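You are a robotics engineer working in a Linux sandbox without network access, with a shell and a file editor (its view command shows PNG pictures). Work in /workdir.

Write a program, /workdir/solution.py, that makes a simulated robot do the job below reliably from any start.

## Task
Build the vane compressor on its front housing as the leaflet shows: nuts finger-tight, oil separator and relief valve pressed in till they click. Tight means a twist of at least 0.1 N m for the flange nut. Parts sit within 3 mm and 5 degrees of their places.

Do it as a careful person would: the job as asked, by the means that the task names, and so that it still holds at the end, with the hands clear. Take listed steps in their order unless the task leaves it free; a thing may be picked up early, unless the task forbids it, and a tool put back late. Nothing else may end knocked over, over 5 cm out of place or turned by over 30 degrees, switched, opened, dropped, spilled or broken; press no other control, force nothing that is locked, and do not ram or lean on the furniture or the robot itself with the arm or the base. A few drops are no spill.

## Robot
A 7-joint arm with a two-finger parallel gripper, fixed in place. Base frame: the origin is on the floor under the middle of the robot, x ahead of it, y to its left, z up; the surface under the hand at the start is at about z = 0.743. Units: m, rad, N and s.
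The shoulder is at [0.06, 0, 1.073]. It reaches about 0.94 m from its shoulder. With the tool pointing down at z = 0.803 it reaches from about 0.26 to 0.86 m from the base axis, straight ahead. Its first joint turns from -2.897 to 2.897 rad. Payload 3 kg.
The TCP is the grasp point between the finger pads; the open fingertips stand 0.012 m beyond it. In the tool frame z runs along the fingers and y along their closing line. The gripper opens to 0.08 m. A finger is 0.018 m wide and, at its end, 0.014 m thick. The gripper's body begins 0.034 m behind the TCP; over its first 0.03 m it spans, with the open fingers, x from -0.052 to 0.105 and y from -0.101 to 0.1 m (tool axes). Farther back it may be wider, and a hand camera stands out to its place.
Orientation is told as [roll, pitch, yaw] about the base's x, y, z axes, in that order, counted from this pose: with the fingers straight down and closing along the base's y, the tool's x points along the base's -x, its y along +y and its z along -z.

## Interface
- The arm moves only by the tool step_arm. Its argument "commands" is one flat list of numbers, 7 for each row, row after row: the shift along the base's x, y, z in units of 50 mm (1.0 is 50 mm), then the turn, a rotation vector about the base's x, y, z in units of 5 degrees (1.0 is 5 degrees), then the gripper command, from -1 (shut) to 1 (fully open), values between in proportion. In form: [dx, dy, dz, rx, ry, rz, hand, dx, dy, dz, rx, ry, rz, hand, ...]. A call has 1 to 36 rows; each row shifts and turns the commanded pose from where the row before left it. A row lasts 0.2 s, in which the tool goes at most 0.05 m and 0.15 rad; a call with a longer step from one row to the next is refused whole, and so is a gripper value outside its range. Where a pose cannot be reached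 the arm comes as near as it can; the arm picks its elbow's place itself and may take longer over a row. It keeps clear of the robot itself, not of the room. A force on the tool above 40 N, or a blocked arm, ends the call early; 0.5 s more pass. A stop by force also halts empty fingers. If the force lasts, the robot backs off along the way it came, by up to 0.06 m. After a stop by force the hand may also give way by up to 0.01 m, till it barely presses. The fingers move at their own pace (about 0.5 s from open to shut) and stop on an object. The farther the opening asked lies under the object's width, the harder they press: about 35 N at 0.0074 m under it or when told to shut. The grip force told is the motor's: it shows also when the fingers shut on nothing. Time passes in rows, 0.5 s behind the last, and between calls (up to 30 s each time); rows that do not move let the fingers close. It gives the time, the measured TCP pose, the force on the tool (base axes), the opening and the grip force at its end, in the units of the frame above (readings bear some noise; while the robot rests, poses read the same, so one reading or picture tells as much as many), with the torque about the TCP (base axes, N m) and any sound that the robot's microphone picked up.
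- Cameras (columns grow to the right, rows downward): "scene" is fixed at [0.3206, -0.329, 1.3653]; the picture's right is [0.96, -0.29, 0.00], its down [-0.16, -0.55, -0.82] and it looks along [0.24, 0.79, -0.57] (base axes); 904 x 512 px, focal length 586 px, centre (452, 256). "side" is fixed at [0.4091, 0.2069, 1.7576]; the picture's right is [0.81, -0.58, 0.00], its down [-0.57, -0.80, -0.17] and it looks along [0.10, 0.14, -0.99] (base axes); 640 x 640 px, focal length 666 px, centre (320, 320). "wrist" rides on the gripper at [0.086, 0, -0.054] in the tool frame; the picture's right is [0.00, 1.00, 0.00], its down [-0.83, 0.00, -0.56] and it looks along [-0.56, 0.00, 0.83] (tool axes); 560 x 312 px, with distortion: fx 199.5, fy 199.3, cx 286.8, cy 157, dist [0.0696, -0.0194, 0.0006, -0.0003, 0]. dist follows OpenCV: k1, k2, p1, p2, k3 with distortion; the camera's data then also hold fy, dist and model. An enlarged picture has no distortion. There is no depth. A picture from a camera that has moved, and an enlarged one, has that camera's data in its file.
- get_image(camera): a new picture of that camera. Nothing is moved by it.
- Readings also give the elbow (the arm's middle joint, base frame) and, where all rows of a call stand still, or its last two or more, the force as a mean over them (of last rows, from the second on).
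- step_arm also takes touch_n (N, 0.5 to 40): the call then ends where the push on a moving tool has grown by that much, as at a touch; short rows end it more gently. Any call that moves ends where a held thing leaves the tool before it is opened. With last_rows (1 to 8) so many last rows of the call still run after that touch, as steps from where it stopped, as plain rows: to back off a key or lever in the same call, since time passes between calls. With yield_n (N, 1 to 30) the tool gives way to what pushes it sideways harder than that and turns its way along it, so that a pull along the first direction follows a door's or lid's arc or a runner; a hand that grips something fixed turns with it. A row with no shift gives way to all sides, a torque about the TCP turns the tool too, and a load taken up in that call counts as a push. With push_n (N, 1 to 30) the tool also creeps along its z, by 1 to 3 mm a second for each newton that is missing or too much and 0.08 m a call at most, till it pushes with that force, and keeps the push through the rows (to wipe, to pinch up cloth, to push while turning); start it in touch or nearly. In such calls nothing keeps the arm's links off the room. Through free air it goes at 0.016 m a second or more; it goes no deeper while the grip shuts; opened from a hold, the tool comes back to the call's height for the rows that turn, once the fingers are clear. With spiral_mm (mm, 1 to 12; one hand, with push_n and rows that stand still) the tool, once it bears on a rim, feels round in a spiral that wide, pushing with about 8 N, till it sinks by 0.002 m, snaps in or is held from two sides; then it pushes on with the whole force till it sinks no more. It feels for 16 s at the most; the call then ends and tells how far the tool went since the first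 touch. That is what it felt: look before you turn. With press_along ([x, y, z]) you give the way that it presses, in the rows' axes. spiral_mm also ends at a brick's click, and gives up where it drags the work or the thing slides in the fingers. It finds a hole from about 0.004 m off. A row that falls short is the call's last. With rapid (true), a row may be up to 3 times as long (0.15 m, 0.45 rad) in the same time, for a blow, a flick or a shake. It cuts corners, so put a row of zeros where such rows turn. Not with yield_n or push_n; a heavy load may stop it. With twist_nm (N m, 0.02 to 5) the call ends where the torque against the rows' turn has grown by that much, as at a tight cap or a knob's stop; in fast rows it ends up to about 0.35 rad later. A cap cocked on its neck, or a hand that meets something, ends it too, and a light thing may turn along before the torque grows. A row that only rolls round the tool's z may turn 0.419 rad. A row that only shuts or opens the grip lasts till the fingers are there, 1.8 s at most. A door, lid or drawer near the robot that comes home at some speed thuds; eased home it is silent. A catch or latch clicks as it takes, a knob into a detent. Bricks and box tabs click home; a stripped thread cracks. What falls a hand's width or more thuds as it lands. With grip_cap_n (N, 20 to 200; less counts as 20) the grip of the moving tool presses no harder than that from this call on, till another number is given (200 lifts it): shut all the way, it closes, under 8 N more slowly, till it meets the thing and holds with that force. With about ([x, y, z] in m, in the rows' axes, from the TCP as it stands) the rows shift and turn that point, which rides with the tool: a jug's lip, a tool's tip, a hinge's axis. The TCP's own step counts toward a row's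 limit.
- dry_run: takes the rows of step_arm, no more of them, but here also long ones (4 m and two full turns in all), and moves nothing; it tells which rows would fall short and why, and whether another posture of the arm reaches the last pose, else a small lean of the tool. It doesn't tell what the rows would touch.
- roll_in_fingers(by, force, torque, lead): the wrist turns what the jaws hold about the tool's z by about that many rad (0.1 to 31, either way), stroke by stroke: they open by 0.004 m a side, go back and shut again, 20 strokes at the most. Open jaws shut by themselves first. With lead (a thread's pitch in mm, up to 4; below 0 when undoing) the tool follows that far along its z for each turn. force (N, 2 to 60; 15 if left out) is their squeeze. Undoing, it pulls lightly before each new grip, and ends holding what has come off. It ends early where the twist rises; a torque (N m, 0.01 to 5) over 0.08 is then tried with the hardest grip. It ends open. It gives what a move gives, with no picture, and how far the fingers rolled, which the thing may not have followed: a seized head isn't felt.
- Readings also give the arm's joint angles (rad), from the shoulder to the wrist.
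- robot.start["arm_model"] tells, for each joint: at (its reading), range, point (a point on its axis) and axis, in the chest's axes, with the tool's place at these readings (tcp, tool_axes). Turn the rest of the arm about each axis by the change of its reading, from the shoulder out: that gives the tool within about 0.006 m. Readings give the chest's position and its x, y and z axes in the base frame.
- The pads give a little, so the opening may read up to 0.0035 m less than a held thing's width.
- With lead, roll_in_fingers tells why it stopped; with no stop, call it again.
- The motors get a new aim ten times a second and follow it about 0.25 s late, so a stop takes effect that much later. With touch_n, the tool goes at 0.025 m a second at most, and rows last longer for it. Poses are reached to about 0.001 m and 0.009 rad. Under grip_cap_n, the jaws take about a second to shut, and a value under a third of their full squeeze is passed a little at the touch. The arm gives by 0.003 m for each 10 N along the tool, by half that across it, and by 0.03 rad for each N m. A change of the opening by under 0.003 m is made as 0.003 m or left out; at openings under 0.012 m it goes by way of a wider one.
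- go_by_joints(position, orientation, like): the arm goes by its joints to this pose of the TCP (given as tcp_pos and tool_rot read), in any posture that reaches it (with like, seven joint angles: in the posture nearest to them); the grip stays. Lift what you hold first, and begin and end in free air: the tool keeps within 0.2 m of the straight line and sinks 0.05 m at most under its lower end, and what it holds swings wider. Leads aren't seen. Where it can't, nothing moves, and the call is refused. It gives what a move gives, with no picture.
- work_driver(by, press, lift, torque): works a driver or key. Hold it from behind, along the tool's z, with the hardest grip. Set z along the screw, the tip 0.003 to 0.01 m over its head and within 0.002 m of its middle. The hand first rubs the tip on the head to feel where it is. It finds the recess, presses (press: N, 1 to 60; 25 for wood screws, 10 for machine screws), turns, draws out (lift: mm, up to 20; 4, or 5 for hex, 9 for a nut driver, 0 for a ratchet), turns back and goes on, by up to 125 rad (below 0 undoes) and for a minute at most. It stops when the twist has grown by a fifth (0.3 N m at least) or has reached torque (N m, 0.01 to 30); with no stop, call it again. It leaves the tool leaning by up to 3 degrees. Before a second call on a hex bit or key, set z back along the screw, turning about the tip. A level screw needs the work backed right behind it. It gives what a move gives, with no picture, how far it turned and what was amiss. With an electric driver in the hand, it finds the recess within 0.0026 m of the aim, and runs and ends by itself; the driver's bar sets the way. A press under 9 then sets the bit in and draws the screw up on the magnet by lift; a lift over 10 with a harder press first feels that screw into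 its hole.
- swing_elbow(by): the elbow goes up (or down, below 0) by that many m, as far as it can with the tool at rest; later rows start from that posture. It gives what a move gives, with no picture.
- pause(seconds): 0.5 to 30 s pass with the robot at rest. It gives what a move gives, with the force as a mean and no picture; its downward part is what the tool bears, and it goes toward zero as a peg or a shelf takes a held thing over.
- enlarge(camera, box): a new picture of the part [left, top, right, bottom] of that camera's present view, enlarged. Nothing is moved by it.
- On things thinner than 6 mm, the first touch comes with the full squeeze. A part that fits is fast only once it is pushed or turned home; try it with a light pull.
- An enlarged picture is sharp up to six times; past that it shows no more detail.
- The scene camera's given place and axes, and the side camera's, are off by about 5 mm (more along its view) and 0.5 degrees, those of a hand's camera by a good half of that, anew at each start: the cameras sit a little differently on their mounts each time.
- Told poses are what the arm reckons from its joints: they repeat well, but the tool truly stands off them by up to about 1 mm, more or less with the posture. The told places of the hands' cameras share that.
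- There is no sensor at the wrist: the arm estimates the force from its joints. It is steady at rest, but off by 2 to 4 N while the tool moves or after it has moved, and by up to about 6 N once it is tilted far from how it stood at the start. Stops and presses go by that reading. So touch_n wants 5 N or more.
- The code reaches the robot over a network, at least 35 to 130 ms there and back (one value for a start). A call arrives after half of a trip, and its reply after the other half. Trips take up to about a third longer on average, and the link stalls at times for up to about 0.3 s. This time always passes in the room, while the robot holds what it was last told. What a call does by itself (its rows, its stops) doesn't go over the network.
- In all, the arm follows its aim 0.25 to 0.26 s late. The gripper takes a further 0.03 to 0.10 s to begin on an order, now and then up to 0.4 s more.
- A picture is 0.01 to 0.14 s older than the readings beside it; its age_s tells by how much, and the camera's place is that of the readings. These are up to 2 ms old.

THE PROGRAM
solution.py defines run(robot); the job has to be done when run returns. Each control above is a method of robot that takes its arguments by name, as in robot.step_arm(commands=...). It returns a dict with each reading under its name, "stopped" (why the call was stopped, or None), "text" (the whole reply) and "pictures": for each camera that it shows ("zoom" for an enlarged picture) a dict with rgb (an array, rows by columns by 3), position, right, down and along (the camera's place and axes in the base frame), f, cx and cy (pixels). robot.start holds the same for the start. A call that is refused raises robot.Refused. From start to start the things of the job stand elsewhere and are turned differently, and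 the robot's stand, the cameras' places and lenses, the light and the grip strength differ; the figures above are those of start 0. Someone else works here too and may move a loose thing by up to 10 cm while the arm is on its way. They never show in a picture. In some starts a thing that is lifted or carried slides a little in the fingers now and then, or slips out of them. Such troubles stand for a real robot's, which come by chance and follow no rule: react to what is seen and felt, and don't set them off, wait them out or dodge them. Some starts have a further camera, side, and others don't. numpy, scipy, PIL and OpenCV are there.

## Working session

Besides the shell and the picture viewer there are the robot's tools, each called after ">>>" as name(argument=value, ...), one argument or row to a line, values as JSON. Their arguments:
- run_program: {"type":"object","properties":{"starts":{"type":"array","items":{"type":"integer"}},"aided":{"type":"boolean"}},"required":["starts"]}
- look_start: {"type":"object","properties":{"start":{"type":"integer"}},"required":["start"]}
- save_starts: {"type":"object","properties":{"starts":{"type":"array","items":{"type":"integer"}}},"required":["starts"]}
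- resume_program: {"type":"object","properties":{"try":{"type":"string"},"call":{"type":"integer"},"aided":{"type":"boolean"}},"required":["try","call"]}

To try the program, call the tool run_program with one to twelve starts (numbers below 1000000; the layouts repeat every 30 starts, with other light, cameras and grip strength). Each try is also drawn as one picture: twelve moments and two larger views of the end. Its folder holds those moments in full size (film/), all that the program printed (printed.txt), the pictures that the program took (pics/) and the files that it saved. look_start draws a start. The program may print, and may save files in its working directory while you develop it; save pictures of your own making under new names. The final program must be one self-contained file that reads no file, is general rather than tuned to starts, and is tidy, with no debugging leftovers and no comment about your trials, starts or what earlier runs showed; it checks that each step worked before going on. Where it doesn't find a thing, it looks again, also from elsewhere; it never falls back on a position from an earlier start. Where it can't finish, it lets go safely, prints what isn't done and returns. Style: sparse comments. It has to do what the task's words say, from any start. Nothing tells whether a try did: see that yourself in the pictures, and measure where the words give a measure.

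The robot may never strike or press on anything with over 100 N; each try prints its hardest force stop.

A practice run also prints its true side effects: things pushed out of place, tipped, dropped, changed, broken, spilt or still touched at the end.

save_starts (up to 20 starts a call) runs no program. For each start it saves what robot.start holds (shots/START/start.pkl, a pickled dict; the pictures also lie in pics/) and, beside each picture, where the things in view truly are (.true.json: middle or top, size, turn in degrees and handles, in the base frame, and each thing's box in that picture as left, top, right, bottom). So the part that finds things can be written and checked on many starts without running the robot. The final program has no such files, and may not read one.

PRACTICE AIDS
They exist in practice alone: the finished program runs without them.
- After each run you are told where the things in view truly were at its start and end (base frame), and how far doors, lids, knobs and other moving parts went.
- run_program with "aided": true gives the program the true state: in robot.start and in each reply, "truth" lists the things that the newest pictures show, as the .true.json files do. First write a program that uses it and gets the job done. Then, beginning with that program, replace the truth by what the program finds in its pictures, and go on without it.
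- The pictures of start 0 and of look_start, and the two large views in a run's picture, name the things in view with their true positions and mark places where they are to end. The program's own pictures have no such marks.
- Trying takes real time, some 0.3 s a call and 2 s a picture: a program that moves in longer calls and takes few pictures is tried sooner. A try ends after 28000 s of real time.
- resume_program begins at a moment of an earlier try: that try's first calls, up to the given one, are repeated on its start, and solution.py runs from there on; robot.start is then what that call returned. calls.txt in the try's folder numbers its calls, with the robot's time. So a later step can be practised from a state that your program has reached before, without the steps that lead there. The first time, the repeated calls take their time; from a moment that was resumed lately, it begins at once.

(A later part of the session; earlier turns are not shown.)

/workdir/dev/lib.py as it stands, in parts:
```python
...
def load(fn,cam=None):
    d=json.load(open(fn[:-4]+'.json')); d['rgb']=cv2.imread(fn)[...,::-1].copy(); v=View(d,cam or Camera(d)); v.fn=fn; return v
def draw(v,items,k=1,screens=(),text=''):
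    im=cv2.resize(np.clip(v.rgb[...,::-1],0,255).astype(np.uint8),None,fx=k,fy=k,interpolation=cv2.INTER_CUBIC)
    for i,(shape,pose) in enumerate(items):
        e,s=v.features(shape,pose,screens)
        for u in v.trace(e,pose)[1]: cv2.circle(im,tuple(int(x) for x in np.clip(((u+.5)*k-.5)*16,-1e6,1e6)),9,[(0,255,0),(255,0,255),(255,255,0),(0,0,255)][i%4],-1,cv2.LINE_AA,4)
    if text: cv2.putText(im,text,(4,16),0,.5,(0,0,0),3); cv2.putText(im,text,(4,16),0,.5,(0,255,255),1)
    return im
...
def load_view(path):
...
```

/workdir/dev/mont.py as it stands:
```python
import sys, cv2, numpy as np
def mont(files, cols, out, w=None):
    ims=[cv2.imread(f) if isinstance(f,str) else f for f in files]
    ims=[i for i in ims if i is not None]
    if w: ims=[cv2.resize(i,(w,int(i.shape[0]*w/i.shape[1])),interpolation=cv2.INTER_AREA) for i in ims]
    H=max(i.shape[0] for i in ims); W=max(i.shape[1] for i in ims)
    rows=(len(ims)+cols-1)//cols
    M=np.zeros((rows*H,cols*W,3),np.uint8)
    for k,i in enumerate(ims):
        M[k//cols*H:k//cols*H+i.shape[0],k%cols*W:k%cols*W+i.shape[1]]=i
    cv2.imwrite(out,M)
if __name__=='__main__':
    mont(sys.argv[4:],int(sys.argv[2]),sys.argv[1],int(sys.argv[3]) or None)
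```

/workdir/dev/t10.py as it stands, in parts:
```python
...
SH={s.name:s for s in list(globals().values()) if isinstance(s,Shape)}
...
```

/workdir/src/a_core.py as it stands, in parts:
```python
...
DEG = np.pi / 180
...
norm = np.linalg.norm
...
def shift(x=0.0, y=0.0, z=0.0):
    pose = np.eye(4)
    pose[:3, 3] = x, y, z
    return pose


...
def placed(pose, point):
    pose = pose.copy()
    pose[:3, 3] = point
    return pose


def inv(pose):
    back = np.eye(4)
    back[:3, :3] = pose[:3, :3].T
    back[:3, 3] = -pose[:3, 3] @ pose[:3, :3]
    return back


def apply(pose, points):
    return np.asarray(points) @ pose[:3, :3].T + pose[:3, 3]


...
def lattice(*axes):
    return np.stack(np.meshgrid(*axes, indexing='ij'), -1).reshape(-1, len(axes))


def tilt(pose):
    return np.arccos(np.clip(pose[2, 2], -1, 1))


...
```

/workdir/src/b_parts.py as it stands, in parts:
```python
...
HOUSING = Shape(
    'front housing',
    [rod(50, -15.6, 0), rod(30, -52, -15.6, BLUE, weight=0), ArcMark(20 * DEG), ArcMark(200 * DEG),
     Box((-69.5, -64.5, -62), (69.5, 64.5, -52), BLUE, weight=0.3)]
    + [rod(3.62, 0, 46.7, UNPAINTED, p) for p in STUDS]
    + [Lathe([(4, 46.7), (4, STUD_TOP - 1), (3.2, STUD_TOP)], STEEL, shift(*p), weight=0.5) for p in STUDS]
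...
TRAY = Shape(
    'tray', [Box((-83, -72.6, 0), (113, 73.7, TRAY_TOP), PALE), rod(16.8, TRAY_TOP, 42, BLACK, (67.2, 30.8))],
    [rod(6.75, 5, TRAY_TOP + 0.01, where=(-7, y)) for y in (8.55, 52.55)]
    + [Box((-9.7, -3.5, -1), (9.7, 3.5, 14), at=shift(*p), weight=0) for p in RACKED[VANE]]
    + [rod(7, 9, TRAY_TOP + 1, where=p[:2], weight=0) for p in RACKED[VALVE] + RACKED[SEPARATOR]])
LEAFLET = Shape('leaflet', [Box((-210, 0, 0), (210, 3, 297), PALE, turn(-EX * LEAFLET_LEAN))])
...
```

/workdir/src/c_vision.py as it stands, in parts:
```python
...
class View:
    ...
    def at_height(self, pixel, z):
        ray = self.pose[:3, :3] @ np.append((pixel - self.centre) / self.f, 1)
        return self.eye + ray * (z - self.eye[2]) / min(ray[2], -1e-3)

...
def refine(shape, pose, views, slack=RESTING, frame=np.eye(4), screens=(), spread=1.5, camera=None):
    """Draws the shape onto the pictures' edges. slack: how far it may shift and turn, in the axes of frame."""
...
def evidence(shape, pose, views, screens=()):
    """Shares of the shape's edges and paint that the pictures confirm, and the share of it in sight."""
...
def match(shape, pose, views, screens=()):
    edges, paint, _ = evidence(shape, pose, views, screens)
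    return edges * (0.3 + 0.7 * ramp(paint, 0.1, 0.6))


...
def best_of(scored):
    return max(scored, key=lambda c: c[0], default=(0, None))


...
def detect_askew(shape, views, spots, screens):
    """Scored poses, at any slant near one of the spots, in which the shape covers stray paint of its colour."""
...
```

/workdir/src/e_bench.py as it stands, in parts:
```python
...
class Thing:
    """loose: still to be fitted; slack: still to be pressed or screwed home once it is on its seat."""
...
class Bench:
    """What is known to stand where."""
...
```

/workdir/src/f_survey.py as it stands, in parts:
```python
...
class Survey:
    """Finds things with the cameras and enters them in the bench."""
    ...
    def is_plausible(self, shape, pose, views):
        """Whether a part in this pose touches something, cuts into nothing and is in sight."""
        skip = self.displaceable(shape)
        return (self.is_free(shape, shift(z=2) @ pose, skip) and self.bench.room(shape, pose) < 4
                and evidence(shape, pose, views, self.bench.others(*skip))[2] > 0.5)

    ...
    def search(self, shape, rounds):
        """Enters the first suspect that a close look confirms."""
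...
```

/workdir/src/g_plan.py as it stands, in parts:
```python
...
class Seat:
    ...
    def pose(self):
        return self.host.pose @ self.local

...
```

```bash
cd /workdir && cat dev/show.sh; sed -n '/===== needle/,/v006/p' runs/027_start10/printed.txt | cut -c1-220 | head -40; dev/show.sh 027_start10 'v00[1-6]' 2 700
```

```text
#!/bin/bash
# show.sh DIR PATTERN [cols] [width]
cd /workdir; python3 dev/mont.py /tmp/m.png ${3:-4} ${4:-400} $(find runs/$1* -name 'v*.jpg' | grep -E "$2" | sort)
[132s #73] ===== needle bearing 0 105.0
[134s #73] plan 1.29 Seat True part (-137.9,-46.6,-62.0) yaw -153.1 tilt 0.0 grasp (0.0,0.0,17.0) yaw 0.0 tilt 0.0 38 lean 0 strain 0
[145s #75]   recheck 0.79 [0.63 0.17 0.  ] -0.0
        < v001_recheck
[148s #80]   settled 1 [0.22 0.46 0.7 ] [ 0.16  0.28 -0.08]
[149s #81]   gripped 22.8 32.4 [-0.5 -1.7  1.2]
[157s #84]   in hand 0.65 [-0.    0.05 -0.32]
[157s #84]   drift front housing [0.79 0.97 0.51] [-0.33 -0.13 -0.  ] 0.0 yaw -15
        < v002_hover
[158s #85]   settled 0 [-0.16  0.36  0.28] [-0.22 -0.05 -0.07]
[160s #86]   led in 0.9 of 1.7 False [-0.2 -1.2  1.9] [0.14 0.56]
[162s #89]   drift front housing [0.76 0.96 0.68] [-0.19  0.   -0.  ] -0.0 yaw -15
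[162s #89]   gauge [0.19 0.96 0.82] (-0.3,-1.3,-0.0) yaw -12.7 tilt 0.0
[162s #89]      raised [(8.7, 0.2), (10.4, 0.22), (12.2, 0.37), (12.2, 0.37)]
        < v003_gauge
[162s #89]   gauged 0.32 12.2
[166s #92]   drift front housing [0.76 0.94 0.76] [-0.28  0.16  0.  ] 0.1 yaw 77
[166s #92]   gauge [0.25 0.52 0.89] (-0.2,0.2,0.0) yaw 91.6 tilt 0.0
[166s #92]      raised [(3.0, 0.24), (5.0, 0.24), (7.8, 0.25), (9.5, 0.26), (12.2, 0.27)]
        < v004_gauge
[166s #92]   gauged 0.23 0.0
[170s #94]   drift front housing [0.74 0.96 0.76] [-0.12 -0.04 -0.  ] -0.1 yaw -107
[170s #94]   gauge [0.23 0.55 0.88] (0.0,-0.2,0.0) yaw -54.8 tilt 0.0
[171s #94]      raised [(4.7, 0.22), (5.6, 0.23), (8.3, 0.26), (11.3, 0.25), (12.1, 0.26)]
        < v005_gauge
[171s #94]   gauged 0.21 0.0
the needle bearing is not on its seat
        < v006_search
```

View /tmp/m.png

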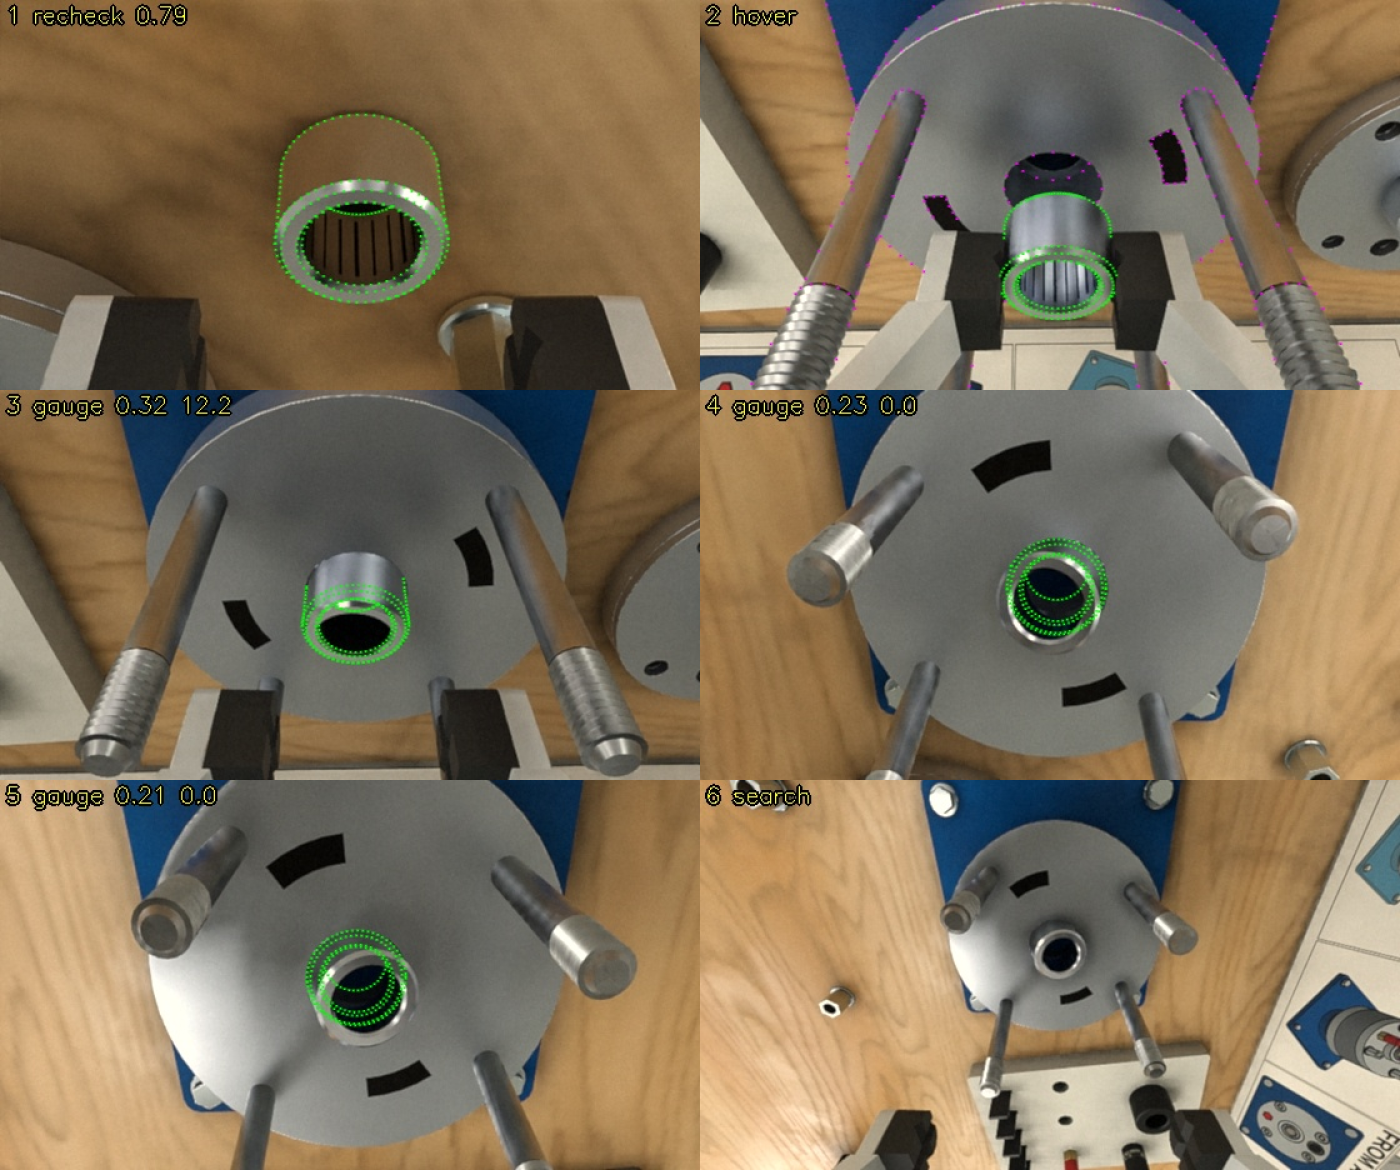

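```bash
cd /workdir && python3 - <<'E'
import glob,re,collections
D=collections.defaultdict(list)
for f in sorted(glob.glob('runs/02[3-7]*/printed.txt')):
    cur=None
    for l in open(f):
        m=re.search(r'===== (.*?) (\d+) ',l)
        if m: cur=m[1]+(m[2] if 'bearing' in m[1] else '')
        m=re.search(r'gauged (\S+) (\S+)',l)
        if m and not ('027_start10' in f): D[cur+(' raised' if float(m[2])>1.8 else '')].append(int(float(m[1])*100))
for k,v in D.items(): v=sorted(v); print(k,len(v),v[:12],'med',v[len(v)//2])
E
cat > dev/t28.py <<'E'
from lib import *
for f in sorted(glob.glob('/workdir/runs/027_start10/v00[345]_gauge.pkl'))+sorted(glob.glob('/workdir/runs/02[5-7]*/v003_gauge.pkl'))[:8]:
    v,items,screens=load_view(f); shape,pose=items[0]; H=screens[0][1]
    home=placed(pose,[*pose[:2,3],H[2,3]-15.5]); out=[]
    for slack,sp in (([1e-3,1e-3,5,1e-5,1e-5,1],1.5),([1,1,3,1e-5,1e-5,1],1),([1,1,3,.05,.05,1],1),([1,1,3,.05,.05,1],.5)):
        s,p=best_of((match(shape,p,[v],screens),p) for p in [refine(shape,shift(z=h)@home,[v],np.array(slack),screens=screens,spread=sp) for h in (8.5,11.5,14.5)])
        out.append(f'{s:.2f} {(apply(p,shape.middle)-apply(home,shape.middle)).round(1)} t{tilt(p)/DEG:.1f} ')
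    print(f[14:-10],*out,np.array(evidence(shape,p,[v],screens)))
E
cd dev; python3 t28.py
```

```text
needle bearing0 raised 17 [38, 46, 50, 51, 54, 55, 55, 55, 56, 56, 56, 57] med 56
needle bearing0 17 [55, 55, 60, 62, 63, 64, 64, 66, 66, 67, 68, 69] med 66
oval cylinder 16 [64, 68, 68, 68, 69, 70, 71, 71, 72, 73, 74, 75] med 72
slotted rotor 14 [54, 61, 62, 64, 64, 65, 70, 70, 70, 71, 73, 75] med 70
vane 68 [44, 47, 48, 49, 49, 50, 50, 52, 53, 53, 53, 54] med 61
valve sleeve 28 [22, 31, 32, 34, 34, 38, 40, 44, 45, 45, 48, 49] med 51
end plate 11 [61, 63, 64, 70, 70, 71, 72, 72, 75, 78, 80] med 71
needle bearing11 raised 11 [50, 51, 57, 59, 62, 62, 62, 62, 64, 64, 67] med 62
needle bearing11 11 [63, 63, 64, 64, 65, 68, 69, 69, 70, 70, 72] med 68
flange nut 113 [42, 46, 46, 47, 47, 47, 48, 48, 49, 49, 49, 50] med 56
relief valve 18 [43, 56, 57, 59, 60, 60, 60, 63, 64, 65, 67, 68] med 65
oil separator 18 [61, 61, 62, 63, 65, 66, 68, 70, 70, 72, 72, 72] med 72
027_start10/v003 0.37 [-0.   0.  12.2] t0.0  0.38 [-0.2  0.1 12.4] t0.0  0.51 [ 0.9 -0.2 11.7] t6.9  0.42 [-0.4  0.1 12.8] t2.8  [0.42 0.68 0.93]
027_start10/v004 0.26 [ 0. -0. 12.] t0.0  0.29 [ 0.3  0.4 11.1] t0.0  0.28 [ 0.4  0.8 10.4] t2.4  0.27 [-0.3  0.  13.2] t2.6  [0.28 0.59 1.  ]
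027_start10/v005 0.26 [ 0. -0. 12.] t0.0  0.29 [ 0.1 -0.7 10.9] t0.0  0.32 [-0.3 -1.  10.1] t4.1  0.30 [-0.4 -0.2 11. ] t4.4  [0.3  0.59 0.93]
026_start1/v003 0.65 [ 0.  -0.  14.1] t0.0  0.65 [ 0.5 -0.1 13.6] t0.0  0.63 [ 0.5 -0.1 13.6] t0.1  0.67 [ 0.5 -0.1 13.6] t0.1  [0.67 0.59 1.  ]
026_start10/v003 0.61 [ 0.  -0.  14.1] t0.0  0.61 [ 0.2 -0.1 13.8] t0.0  0.61 [ 0.2 -0.1 13.9] t0.2  0.61 [ 0.2 -0.1 13.9] t0.2  [0.61 0.62 1.  ]
027_start10/v003 0.37 [-0.   0.  12.2] t0.0  0.38 [-0.2  0.1 12.4] t0.0  0.51 [ 0.9 -0.2 11.7] t6.9  0.42 [-0.4  0.1 12.8] t2.8  [0.42 0.68 0.93]
027_start14/v003 0.66 [ 0.   0.  14.2] t0.0  0.66 [ 0.   0.  14.2] t0.0  0.67 [-0.2  0.1 14.4] t0.6  0.67 [-0.2  0.1 14.4] t0.6  [0.67 0.61 1.  ]
027_start8/v003 0.50 [ 0.   0.  14.5] t0.0  0.52 [ 0.5  0.4 13.9] t0.0  0.54 [ 0.1 -0.  14.4] t1.1  0.52 [ 0.3  0.1 14.2] t0.9  [0.53 0.59 1.  ]
```

```bash
cd /workdir && python3 dev/brief.py 027_start13 3000 | sed 's/THE FINGERS MET SOMETHING ABOVE THE VALVE SLEEVE/MET/g' | grep -E '^(0|1|9) ' | cut -c1-1500; grep -n -A3 "plan.*Spot" runs/027_start13/printed.txt | grep " plan " | cut -c1-200 | tail -12; dev/show.sh 027_start13 'v0(51|52|59|60|64|65|68|70)' 3 520
```

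```text
0 bearing @128s#74: plan2.09/lean10 chk0.77/1.0mm v001 in0.4/0.0 v003 cf0.71(300.5,-210.5,-62.0)t0.0 cf0.7(300.5,-210.7,-62.0)t0.0 plan1.32 chk0.78 v006 in1.3/1.7 g0.54/14.2 pr-0.0 g0.64/0.0
1 cylinder @216s#125: plan0.44 chk0.76 v010 in61.3/61.4 g0.74/0.0
9 sleeve @852s#440: {drag [ 1.37 24.96 0. ] 80 (105.5,61.0,-31.8) yaw 167.2 tilt 10.3 0} {on top [-0.19 -0.02 -1.31] [0.2 0. 6. ]} {dragged [24.81 -0.12 -4.01] [-0.3 0.2 1.2] None} !THE VALVE SLEEVE LAY WHERE THE FINGERS CANNOT TAKE IT v058 cf0.69(115.1,22.2,-55.4)t90.1 cf0.67(115.2,22.4,-55.5)t90.1 {drag [ -1.37 -24.96 -0. ] 80 (104.9,71.6,-31.8) yaw 167.2 tilt 10.3 0} {on top [-0.79 0.17 -1.56] [ 0.6 -0.2 7.2]} {dragged [-26.19 0.27 -3.86] [2.3 0.2 1.6] None} !THE VALVE SLEEVE LAY WHERE THE FINGERS CANNOT TAKE IT v061 cf0.68(115.7,13.6,-55.5)t89.6 cf0.68(115.8,13.6,-55.5)t90.0 plan7.25*Spot chk0.68 v064 !MET plan8.25*Spot chk0.63 v065 !MET plan9.75*Spot chk0.64 v066 !MET plan11.26*Spot chk0.63 v067 !MET plan12.6*Spot chk0.6 v068 !MET plan14.1*Spot chk0.62 v069 !MET plan15.63*Spot chk0.7 v070 !THE VALVE SLEEVE HAS MOVED plan17.28*Spot chk0.7 v071 !MET plan18.8*Spot chk0.73 v072 !THE VALVE SLEEVE HAS MOVED {drag [ -1.37 -24.96 -0. ] 80 (105.4,62.1,-31.8) yaw 167.2 tilt 10.3 0} {on top [-1.69 0.95 -1.08] [ 0.8 -0.4 5.1]} {dragged [-27.69 0.85 -3.48] [2.2 0. 1.3] None} !THE VALVE SLEEVE LAY WHERE THE FINGERS CANNOT TAKE IT v073 cf0.7(115.4,6.0,-55.3)t90.2 cf0.59(115.2,6.1,-55.3)t90.3 plan20.16*Spot chk0.72 v076 !MET plan21.59*Spot chk0.7 v077 !MET !STOPPED: THE VALVE SLEEVE COULD NOT BE FITTED {off course [-3.33 2.24 0.09] [0. 0. 0.01]} !NOT FITTED: VALVE SLEEVE, END PLATE, NEEDLE BEARING, FLANGE NUT, FLANGE NUT, FLANGE NUT, FLANGE NUT, RELIEF VA {END 1032s} {ODD peak MB 647 cp
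105:[329s #161] plan 5.59 Spot False part (104.8,-196.8,-34.7) yaw -177.0 tilt 90.0 grasp (2.0,3.1,89.8) yaw 57.6 tilt 90.0 30 lean 1 strain 0
327:[922s #462] plan 7.25 Spot False part (115.8,13.6,-55.5) yaw 83.6 tilt 90.0 grasp (7.2,0.0,32.8) yaw 0.0 tilt 90.0 17.5 lean 0 strain 0
331:[930s #466] plan 8.25 Spot False part (115.4,13.8,-55.5) yaw 83.6 tilt 90.0 grasp (7.2,0.0,32.8) yaw 0.0 tilt 90.0 21 lean 0 strain 0
335:[937s #471] plan 9.75 Spot False part (115.4,13.6,-55.5) yaw 83.6 tilt 90.0 grasp (7.2,0.0,32.8) yaw 0.0 tilt 90.0 21 lean 0 strain 0
339:[944s #475] plan 11.26 Spot False part (115.4,13.6,-55.5) yaw 83.5 tilt 90.0 grasp (7.2,0.0,32.8) yaw 0.0 tilt 90.0 21 lean 0 strain 0
343:[950s #479] plan 12.6 Spot False part (115.0,13.6,-55.5) yaw 83.6 tilt 90.0 grasp (7.2,0.0,32.8) yaw 0.0 tilt 90.0 27 lean 0 strain 0
347:[958s #484] plan 14.1 Spot False part (115.1,13.7,-55.5) yaw 83.5 tilt 90.0 grasp (7.2,0.0,32.8) yaw 0.0 tilt 90.0 27 lean 0 strain 0
351:[965s #488] plan 15.63 Spot False part (115.2,13.6,-55.5) yaw 83.6 tilt 90.0 grasp (7.2,0.0,32.8) yaw 0.0 tilt 90.0 27 lean 0 strain 0
355:[969s #490] plan 17.28 Spot False part (115.5,13.7,-55.5) yaw 83.5 tilt 90.0 grasp (7.2,0.0,32.8) yaw 0.0 tilt 90.0 21 lean 0 strain 0
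359:[976s #494] plan 18.8 Spot False part (115.6,13.7,-55.5) yaw 83.6 tilt 90.0 grasp (7.2,0.0,32.8) yaw 0.0 tilt 90.0 21 lean 0 strain 0
373:[1014s #508] plan 20.16 Spot False part (115.2,6.1,-55.3) yaw -96.1 tilt 90.3 grasp (7.2,0.0,32.8) yaw 0.0 tilt 90.0 27 lean 0 strain 0
377:[1023s #512] plan 21.59 Spot False part (115.1,6.2,-55.5) yaw -96.2 tilt 89.7 grasp (7.2,0.0,32.8) yaw 0.0 tilt 90.0 27 lean 0 strain 0
```

View /tmp/m.png

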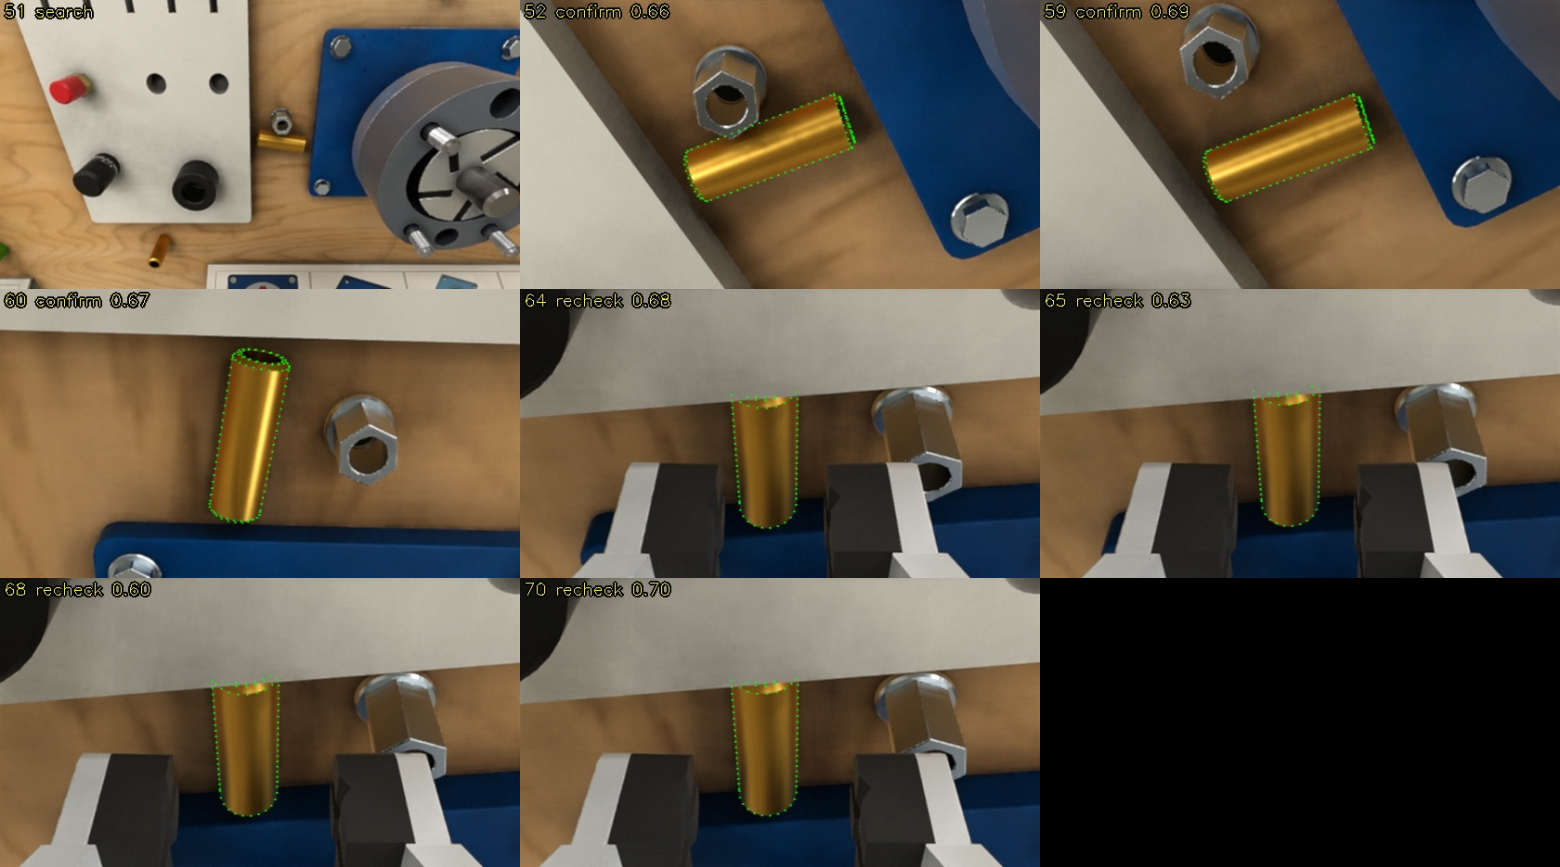

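```bash
cd /workdir && sed -n '/===== vane 7/,$p' runs/027_start14/printed.txt | grep -v "  press \|settled\|  <" | cut -c1-260 | awk '/ dry /{n++; if(n>5) next} {print}' | head -48; dev/show.sh 027_start14 'v0(59|61|62|63|64|65|66|67|68)' 3 520
```

```text
[929s #494] ===== vane 7 794.8
[933s #502] plan 5.74 Seat False part (168.0,-85.7,-60.0) yaw 135.7 tilt 90.0 grasp (-0.0,-13.6,33.1) yaw 90.0 tilt 45.0 24 lean 45 strain 0.68
[941s #507]   recheck 0.83 [-0.05  0.41 -0.  ] -0.1
[945s #512]   gripped 14.7 36.8 [-1.7 -1.2  1.6]
[957s #516]   drift tray [0.78 0.89 0.37] [-0.9   3.05  0.  ] -0.1 yaw 91
[963s #519]   led in -1.6 of 7.0 True [ 0.  -0.3  2.4] [-0.04 -0.16]
[970s #522]   eased in -1.5
[973s #525]   drift tray [0.71 0.94 0.42] [-0.78  2.57  0.  ] -0.2 yaw 91
[979s #528]   led in -1.3 of 7.0 True [-0.4 -0.2  1.8] [0.68 0.14]
[985s #531]   eased in -1.3
[1005s #532] spiral the tool's z of: [4.712, -1.745]
the tool went since the first touch: [-0.0033, -0.0004, -0.0053]
chest position: [0.0002, -0.0002, 1.0728]
chest axes: [[1.0, 0.0, -0.0001], [0.0, 1.0, 0.0001], [0.0001, -0.0001, 1.0]]
stopped in row 2: it sank and bears again, or is held from two sides; the commanded pose is now the measured one
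[1005s #532]   felt in 4.2 [-0.8   3.34 -3.11]
[1008s #535]   drift tray [0.71 0.93 0.43] [-1.06  3.39  0.  ] -0.2 yaw 92
[1015s #537]   led in 5.3 of 7.0 False [-0.5 -3.   6.7] [ 0.41 -1.48]
[1027s #541]   eased in 5.4
the vane slipped out of the fingers
[1038s #546]   suspects [(0.82, '(155.5,-6.8,-42.0) yaw 114.8 tilt 90.0'), (0.56, '(192.3,7.2,-36.0) yaw 150.6 tilt 90.0'), (0.4, '(191.4,-22.8,-57.0) yaw 92.7 tilt 0.0'), (0.38, '(192.0,-39.9,-44.0) yaw 92.0 tilt 0.0')]
[1042s #548]   confirm vane [0.9] (155.4,-6.1,-43.3) yaw 114.6 tilt 89.4
[1046s #550]   confirm vane [0.74] (155.5,-6.2,-43.3) yaw 114.8 tilt 89.4
[1072s #550] drag [-69.98  -1.56   0.  ] 80 (182.5,-44.0,-27.7) yaw -168.7 tilt 0.0 0
[1094s #553]   on top [ 0.92 -0.27  0.23] [0.4 0.7 5.2]
[1104s #554]   dragged [ 0.22 70.03 -1.87] [ 0.8 -1.1  1.3] None
the vane lay where the fingers cannot take it
[1118s #557]   suspects [(0.44, '(159.0,80.3,-44.0) yaw -152.6 tilt 0.0'), (0.31, '(95.9,-6.4,-62.0) yaw -163.2 tilt 0.0'), (0.29, '(176.5,137.7,-36.0) yaw 150.9 tilt 90.0'), (0.25, '(-6.4,-19.7,42.0) yaw -137.1 tilt 90.0')]
[1125s #559]   confirm vane [0.25] (153.0,81.2,-35.7) yaw -178.5 tilt 3.1
[1128s #561]   confirm vane [0.27] (95.1,-7.2,-62.0) yaw -159.4 tilt 0.0
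[1137s #563]   suspects [(0.51, '(80.6,-10.3,-60.0) yaw 120.6 tilt 90.0'), (0.38, '(192.1,-20.6,-62.0) yaw 88.6 tilt 0.0'), (0.36, '(192.3,-22.6,-57.0) yaw 93.2 tilt 0.0'), (0.32, '(104.7,-2.4,-62.0) yaw 107.9 tilt 0.0')]
[1144s #565]   confirm vane [0.36] (80.3,-10.0,-60.0) yaw 120.1 tilt 90.0
[1150s #567]   confirm vane [0.34] (115.2,2.4,-54.0) yaw 149.3 tilt 90.0
[1154s #569]   confirm vane [0.14] (192.1,-20.6,-62.0) yaw 88.6 tilt 0.0
[1165s #571]   suspects [(0.7, '(15.9,8.3,40.0) yaw -176.0 tilt 0.0'), (0.36, '(24.4,-1.2,40.0) yaw 91.7 tilt 0.0'), (0.34, '(10.5,1.1,40.0) yaw 95.4 tilt 0.0'), (0.33, '(20.6,-14.1,40.0) yaw -166.9 tilt 0.0')]
[1173s #573]   confirm vane [0.5] (16.6,-0.3,40.0) yaw -175.3 tilt 0.0
[1177s #575]   confirm vane [0.2] (16.7,-1.2,40.0) yaw -166.7 tilt 0.0
[1179s #576]   confirm vane [0.26] (19.7,-16.1,40.0) yaw -166.9 tilt 0.0
[1181s #576]   suspects [(0.44, '(23.2,8.2,74.8) yaw 119.4 tilt 169.6'), (0.28, '(21.5,13.2,76.4) yaw -67.1 tilt 158.9'), (0.27, '(31.4,8.0,39.5) yaw -62.6 tilt 17.6')]
[1184s #577]   confirm vane [0.16] (23.1,8.2,74.8) yaw 112.8 tilt 169.6
[1188s #579]   suspects [(0.31, '(-212.2,170.9,-54.0) yaw 151.1 tilt 90.0'), (0.15, '(-316.3,-6.4,-62.0) yaw 122.5 tilt 0.0'), (0.14, '(-320.7,60.8,-54.0) yaw 150.8 tilt 90.0'), (0.12, '(-303.8,75.0,-54.0) yaw 150.8 tilt 90.0')]
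[1192s #582]   confirm vane [0.12] (-211.6,172.7,-54.0) yaw 152.4 tilt 90.0
[1195s #585]   suspects [(0.17, '(-324.9,63.0,-54.0) yaw 150.9 tilt 90.0'), (0.11, '(-297.7,-26.7,-54.0) yaw 150.7 tilt 90.0'), (0.1, '(-313.6,-23.3,-54.0) yaw 150.6 tilt 90.0'), (0.1, '(-258.2,-29.4,-54.0) yaw 150.9 tilt 90.0')]
[1197s #587]   suspects [(0.08, '(-159.9,-191.0,-54.0) yaw 150.7 tilt 90.0'), (0.07, '(-160.0,-151.4,-54.0) yaw 150.7 tilt 90.0'), (0.07, '(-158.4,-171.3,-62.0) yaw 156.8 tilt 0.0')]
[1199s #589]   suspects [(0.09, '(-138.0,-131.9,-54.0) yaw 150.9 tilt 90.0'), (0.07, '(-30.4,-128.7,-62.0) yaw 171.5 tilt 0.0'), (0.07, '(-97.2,-155.7,-54.0) yaw 150.9 tilt 90.0'), (0.06, '(-121.7,-148.4,-60.0) yaw -137.0 tilt 90.0')]
[1204s #591]   suspects [(0.29, '(-73.4,-44.1,-54.0) yaw 150.2 tilt 90.0'), (0.29, '(-73.5,-5.0,-54.0) yaw 150.3 tilt 90.0'), (0.28, '(-73.4,-6.4,-54.0) yaw 150.5 tilt 90.0'), (0.27, '(-72.1,49.8,-62.0) yaw 96.4 tilt 0.0')]
[1207s #593]   confirm vane [0.19] (-72.0,-46.5,-54.0) yaw 146.6 tilt 90.0
[1214s #595]   suspects [(0.37, '(-72.8,-26.6,-54.0) yaw 150.9 tilt 90.0'), (0.31, '(-11.9,-26.3,48.0) yaw 150.8 tilt 90.0'), (0.3, '(-73.1,18.8,-54.0) yaw 150.9 tilt 90.0'), (0.28, '(-76.7,33.1,-62.0) yaw 89.9 tilt 0.0')]
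```

View /tmp/m.png

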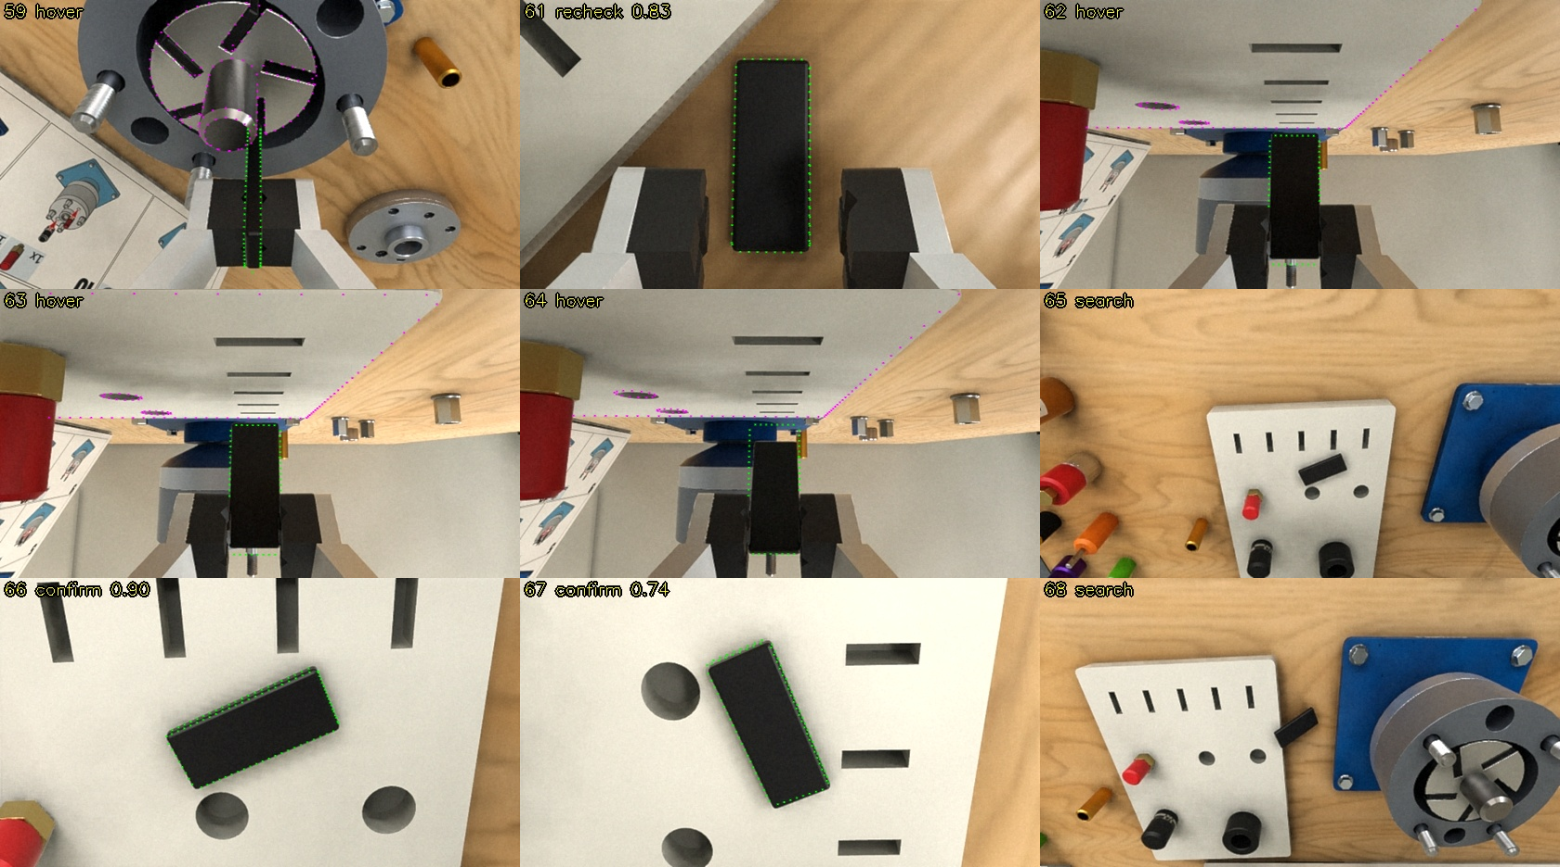

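```bash
cd /workdir && sed -n '/===== vane 7/,$p' runs/027_start14/printed.txt | grep -v "  press \|settled\|  <\|suspects" | cut -c1-330 | grep -B3 -A7 -m1 "off course"; echo; sed -n '/===== vane 7/,$p' runs/027_start14/printed.txt | grep -v "  press \|settled\|  <\|suspects\| dry \|confirm vane \[0\.[0-3]" | tail -22 | cut -c1-200; cat dev/t22.py
```

```text
[1336s #680]   confirm vane [0.02] (178.0,-453.1,-54.0) yaw 150.8 tilt 90.0
[1351s #687]   confirm vane [0.15] (160.6,79.9,-44.0) yaw 174.6 tilt 0.0
[1353s #689]   confirm vane [0.02] (245.9,-19.2,-62.0) yaw 92.5 tilt 0.0
[1354s #690] off course [ 6.19 75.89 -0.51] [0.   0.   0.95]
[1360s #694] off course [ 6.79 76.63  0.03] [-0.36  0.27  0.83]
[1362s #696]   confirm vane [0.35] (444.8,121.2,-62.0) yaw 174.6 tilt 0.0
[1362s #697] dry would fall short: row 1, 2, 3, 4, 5, 6, 7, 8, 9 (row 1: joint 1 at its end (1 is at the shoulder); short by 0.002 m and 0.07 rad; another posture of the arm reaches the last pose) (741.4,-482.8,897.6) yaw -90.9 tilt 162.8 [-0.18 -0.24  0.  ] (np.float64(-0.6143989578969068), np.float64(2.1921047251805925)) 0.397
[1362s #698] dry would fall short: row 2, 3, 4, 5, 6, 7, 8, 9, 10, 11 (row 2: joint 1 at its end (1 is at the shoulder); short by 0.001 m and 0.052 rad; another posture of the arm reaches the last pose) (741.4,-482.8,897.6) yaw -90.9 tilt 162.8 [-0.18 -0.24  0.  ] (np.float64(-0.6143989578969068), np.float64(2.1921047251805925))
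[1362s #699] dry would fall short: row 4, 5, 6, 7, 8, 9, 10, 11, 12, 13 (row 4: joint 1 at its end (1 is at the shoulder); short by 0.002 m and 0.157 rad; another posture of the arm reaches the last pose) (741.4,-482.8,897.6) yaw -90.9 tilt 162.8 [-0.18 -0.24  0.  ] (np.float64(-0.6143989578969068), np.float64(2.1921047251805925
[1362s #700] dry would fall short: row 13, 14, 15 (row 13: joint 1 at its end (1 is at the shoulder); short by 0.023 m and 0.0 rad; another posture of the arm reaches the last pose) (741.4,-482.8,897.6) yaw -90.9 tilt 162.8 [-0.18 -0.24  0.  ] (np.float64(-0.6143989578969068), np.float64(2.1921047251805925)) 0.3977417207037462
[1363s #701] dry would fall short: row 2, 3, 4, 5, 6, 7, 8, 9, 10, 11, 12, 13 (row 2: joint 1 at its end (1 is at the shoulder); short by 0.009 m and 0.0 rad; another posture of the arm reaches the last pose) (741.4,-482.8,897.6) yaw -90.9 tilt 162.8 [-0.18 -0.24  0.  ] (np.float64(-0.6143989578969068), np.float64(2.192104725180























from t10 import *
import lib, re
lib.note=lambda *a:None; lib.show=lambda *a:None
for run in sys.argv[1:]:
  for d in sorted(glob.glob(f'/workdir/runs/{run}*')):
    table=pickle.load(open(d+'/ck00.pkl','rb'))['table']
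    fs=sorted(glob.glob(d+'/v*confirm.pkl')); groups=[]
    for f in fs:
        v,items,screens=load_view(f); n=int(f[-15:-12]); s,p=items[0]
        if groups and len(groups[-1])==1 and groups[-1][0][0]==n-1 and norm(apply(p,s.middle)-apply(groups[-1][0][3],s.middle))<15: groups[-1].append((n,v,s,p,screens))
        else: groups.append([(n,v,s,p,screens)])
    out=[]
    for g in groups:
        if len(g)<2: continue
        n,v,s,p,screens=g[0]
        b=Bench(); b.table=table; b.things=[Thing(*x,False) for x in screens]
        S=Survey(None,b); S.housing=b.things[0]; S.leaflet=b.things[1]; S.tray=[t for t in b.things if t.shape is TRAY][0]
        mid=apply(p,s.middle); H=S.housing.pose
        h=min((x[0] for x in S.supports()),key=lambda z:abs(z-s.lowest(p)))
        q=shift(*v.at_height(v.project(mid),mid[2]+h-s.lowest(p))-mid+[1,-1,0])@p
        t=Thing(s,q); b.things.append(t); t0=time.time()
        a=S.fit_closely(t,[v]); c=S.fit_closely(t,[v,g[1][1]])
        m=apply(inv(H),t.centre)
        out.append(f'v{n} {s.name.split()[-1]} {a:.2f} {c:.2f}'+(f' ({m[0]:.0f},{m[1]:.0f}) z{s.lowest(t.pose)-table:.1f} t{tilt(t.pose)/DEG:.0f} {time.time()-t0:.0f}s' if c>.33 else ''))
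    print(d[-12:],' | '.join(out),flush=True)
```

View /workdir/runs/027_start14/film.png

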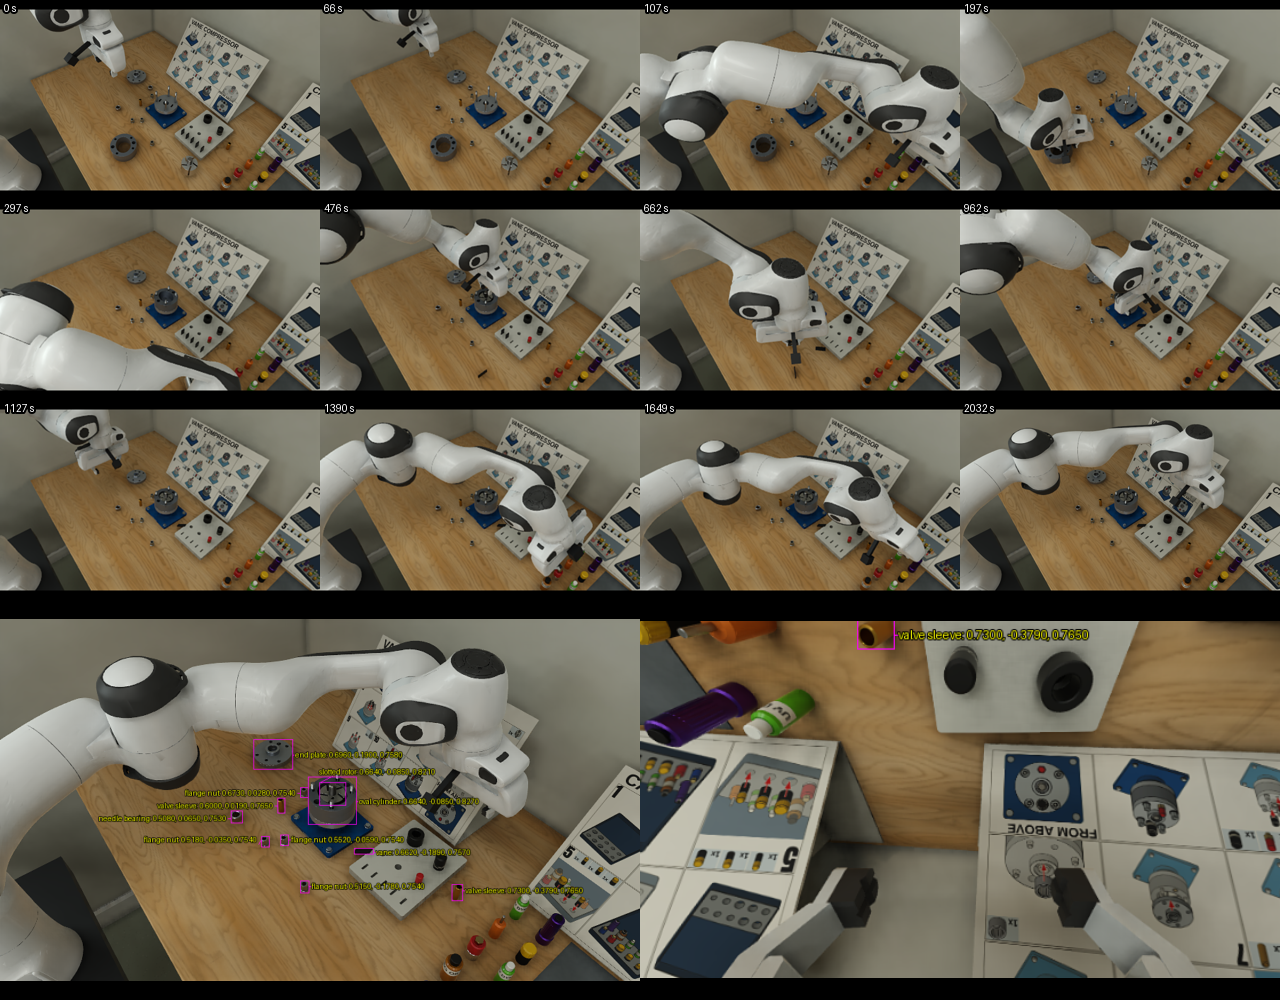

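```bash
cd /workdir/dev && ls ../runs/027_start14/v0[67]*search.pkl; cat > t29.py <<'E'
from t10 import *
import lib
lib.note=lambda *a:None; lib.show=lambda *a:None
ims=[]
for arg in sys.argv[1:]:
    run,name,ns=arg.split(':'); shape=[s for s in SH.values() if s.name.endswith(name)][0]
    d=glob.glob(f'/workdir/runs/{run}')[0]; table=pickle.load(open(sorted(glob.glob(d+'/ck*.pkl'))[0],'rb'))['table']
    L=[load_view(glob.glob(d+f'/v{n:03d}*.pkl')[0]) for n in map(int,ns.split(','))]
    views=[l[0] for l in L]; screens=L[0][2]
    b=Bench(); b.table=table; b.things=[Thing(s,p,s not in (HOUSING,TRAY,LEAFLET) and norm((p-screens[0][1])[:2,3])>60) for s,p in screens]
    S=Survey(None,b); S.housing,S.leaflet,S.tray=b.things[:3]; t=time.time()
    point=views[-1].at_height(views[-1].extent/2,table)
    spots = point + lattice(*[np.arange(-120, 121, 3)] * 2, np.arange(2, 135, 3))
    found=detect_askew(shape,views,spots,screens)
    print(f'{time.time()-t:.0f}s',[f"{s:.2f}{(apply(inv(S.housing.pose)@p,shape.middle)+[0,0,62]).round().astype(int)}t{tilt(p)/DEG:.0f}{'' if S.is_plausible(shape,p,views) else 'X'}" for s,p in sorted(found,key=lambda c:-c[0])[:9]])
    ims.append(np.hstack([draw(v,[(shape,p) for s,p in sorted(found,key=lambda c:-c[0])[:2]],1,screens) for v in views]))
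cv2.imwrite('/tmp/m.png',np.vstack(ims))
E
python3 t29.py 027_start14:vane:68,71,75
```

```text
../runs/027_start14/v065_search.pkl
../runs/027_start14/v068_search.pkl
../runs/027_start14/v071_search.pkl
../runs/027_start14/v075_search.pkl
3s ['0.48[ -8 -36  93]t46X', '0.37[ 27   9 115]t168', '0.37[ -8 -39  89]t39X', '0.35[ 27  11 113]t167X', '0.34[ -9 -38  91]t46X', '0.31[ 27   8 119]t15', '0.31[ 27   7 121]t14', '0.29[105   2  14]t154X', '0.29[ 27   9 121]t19']
```

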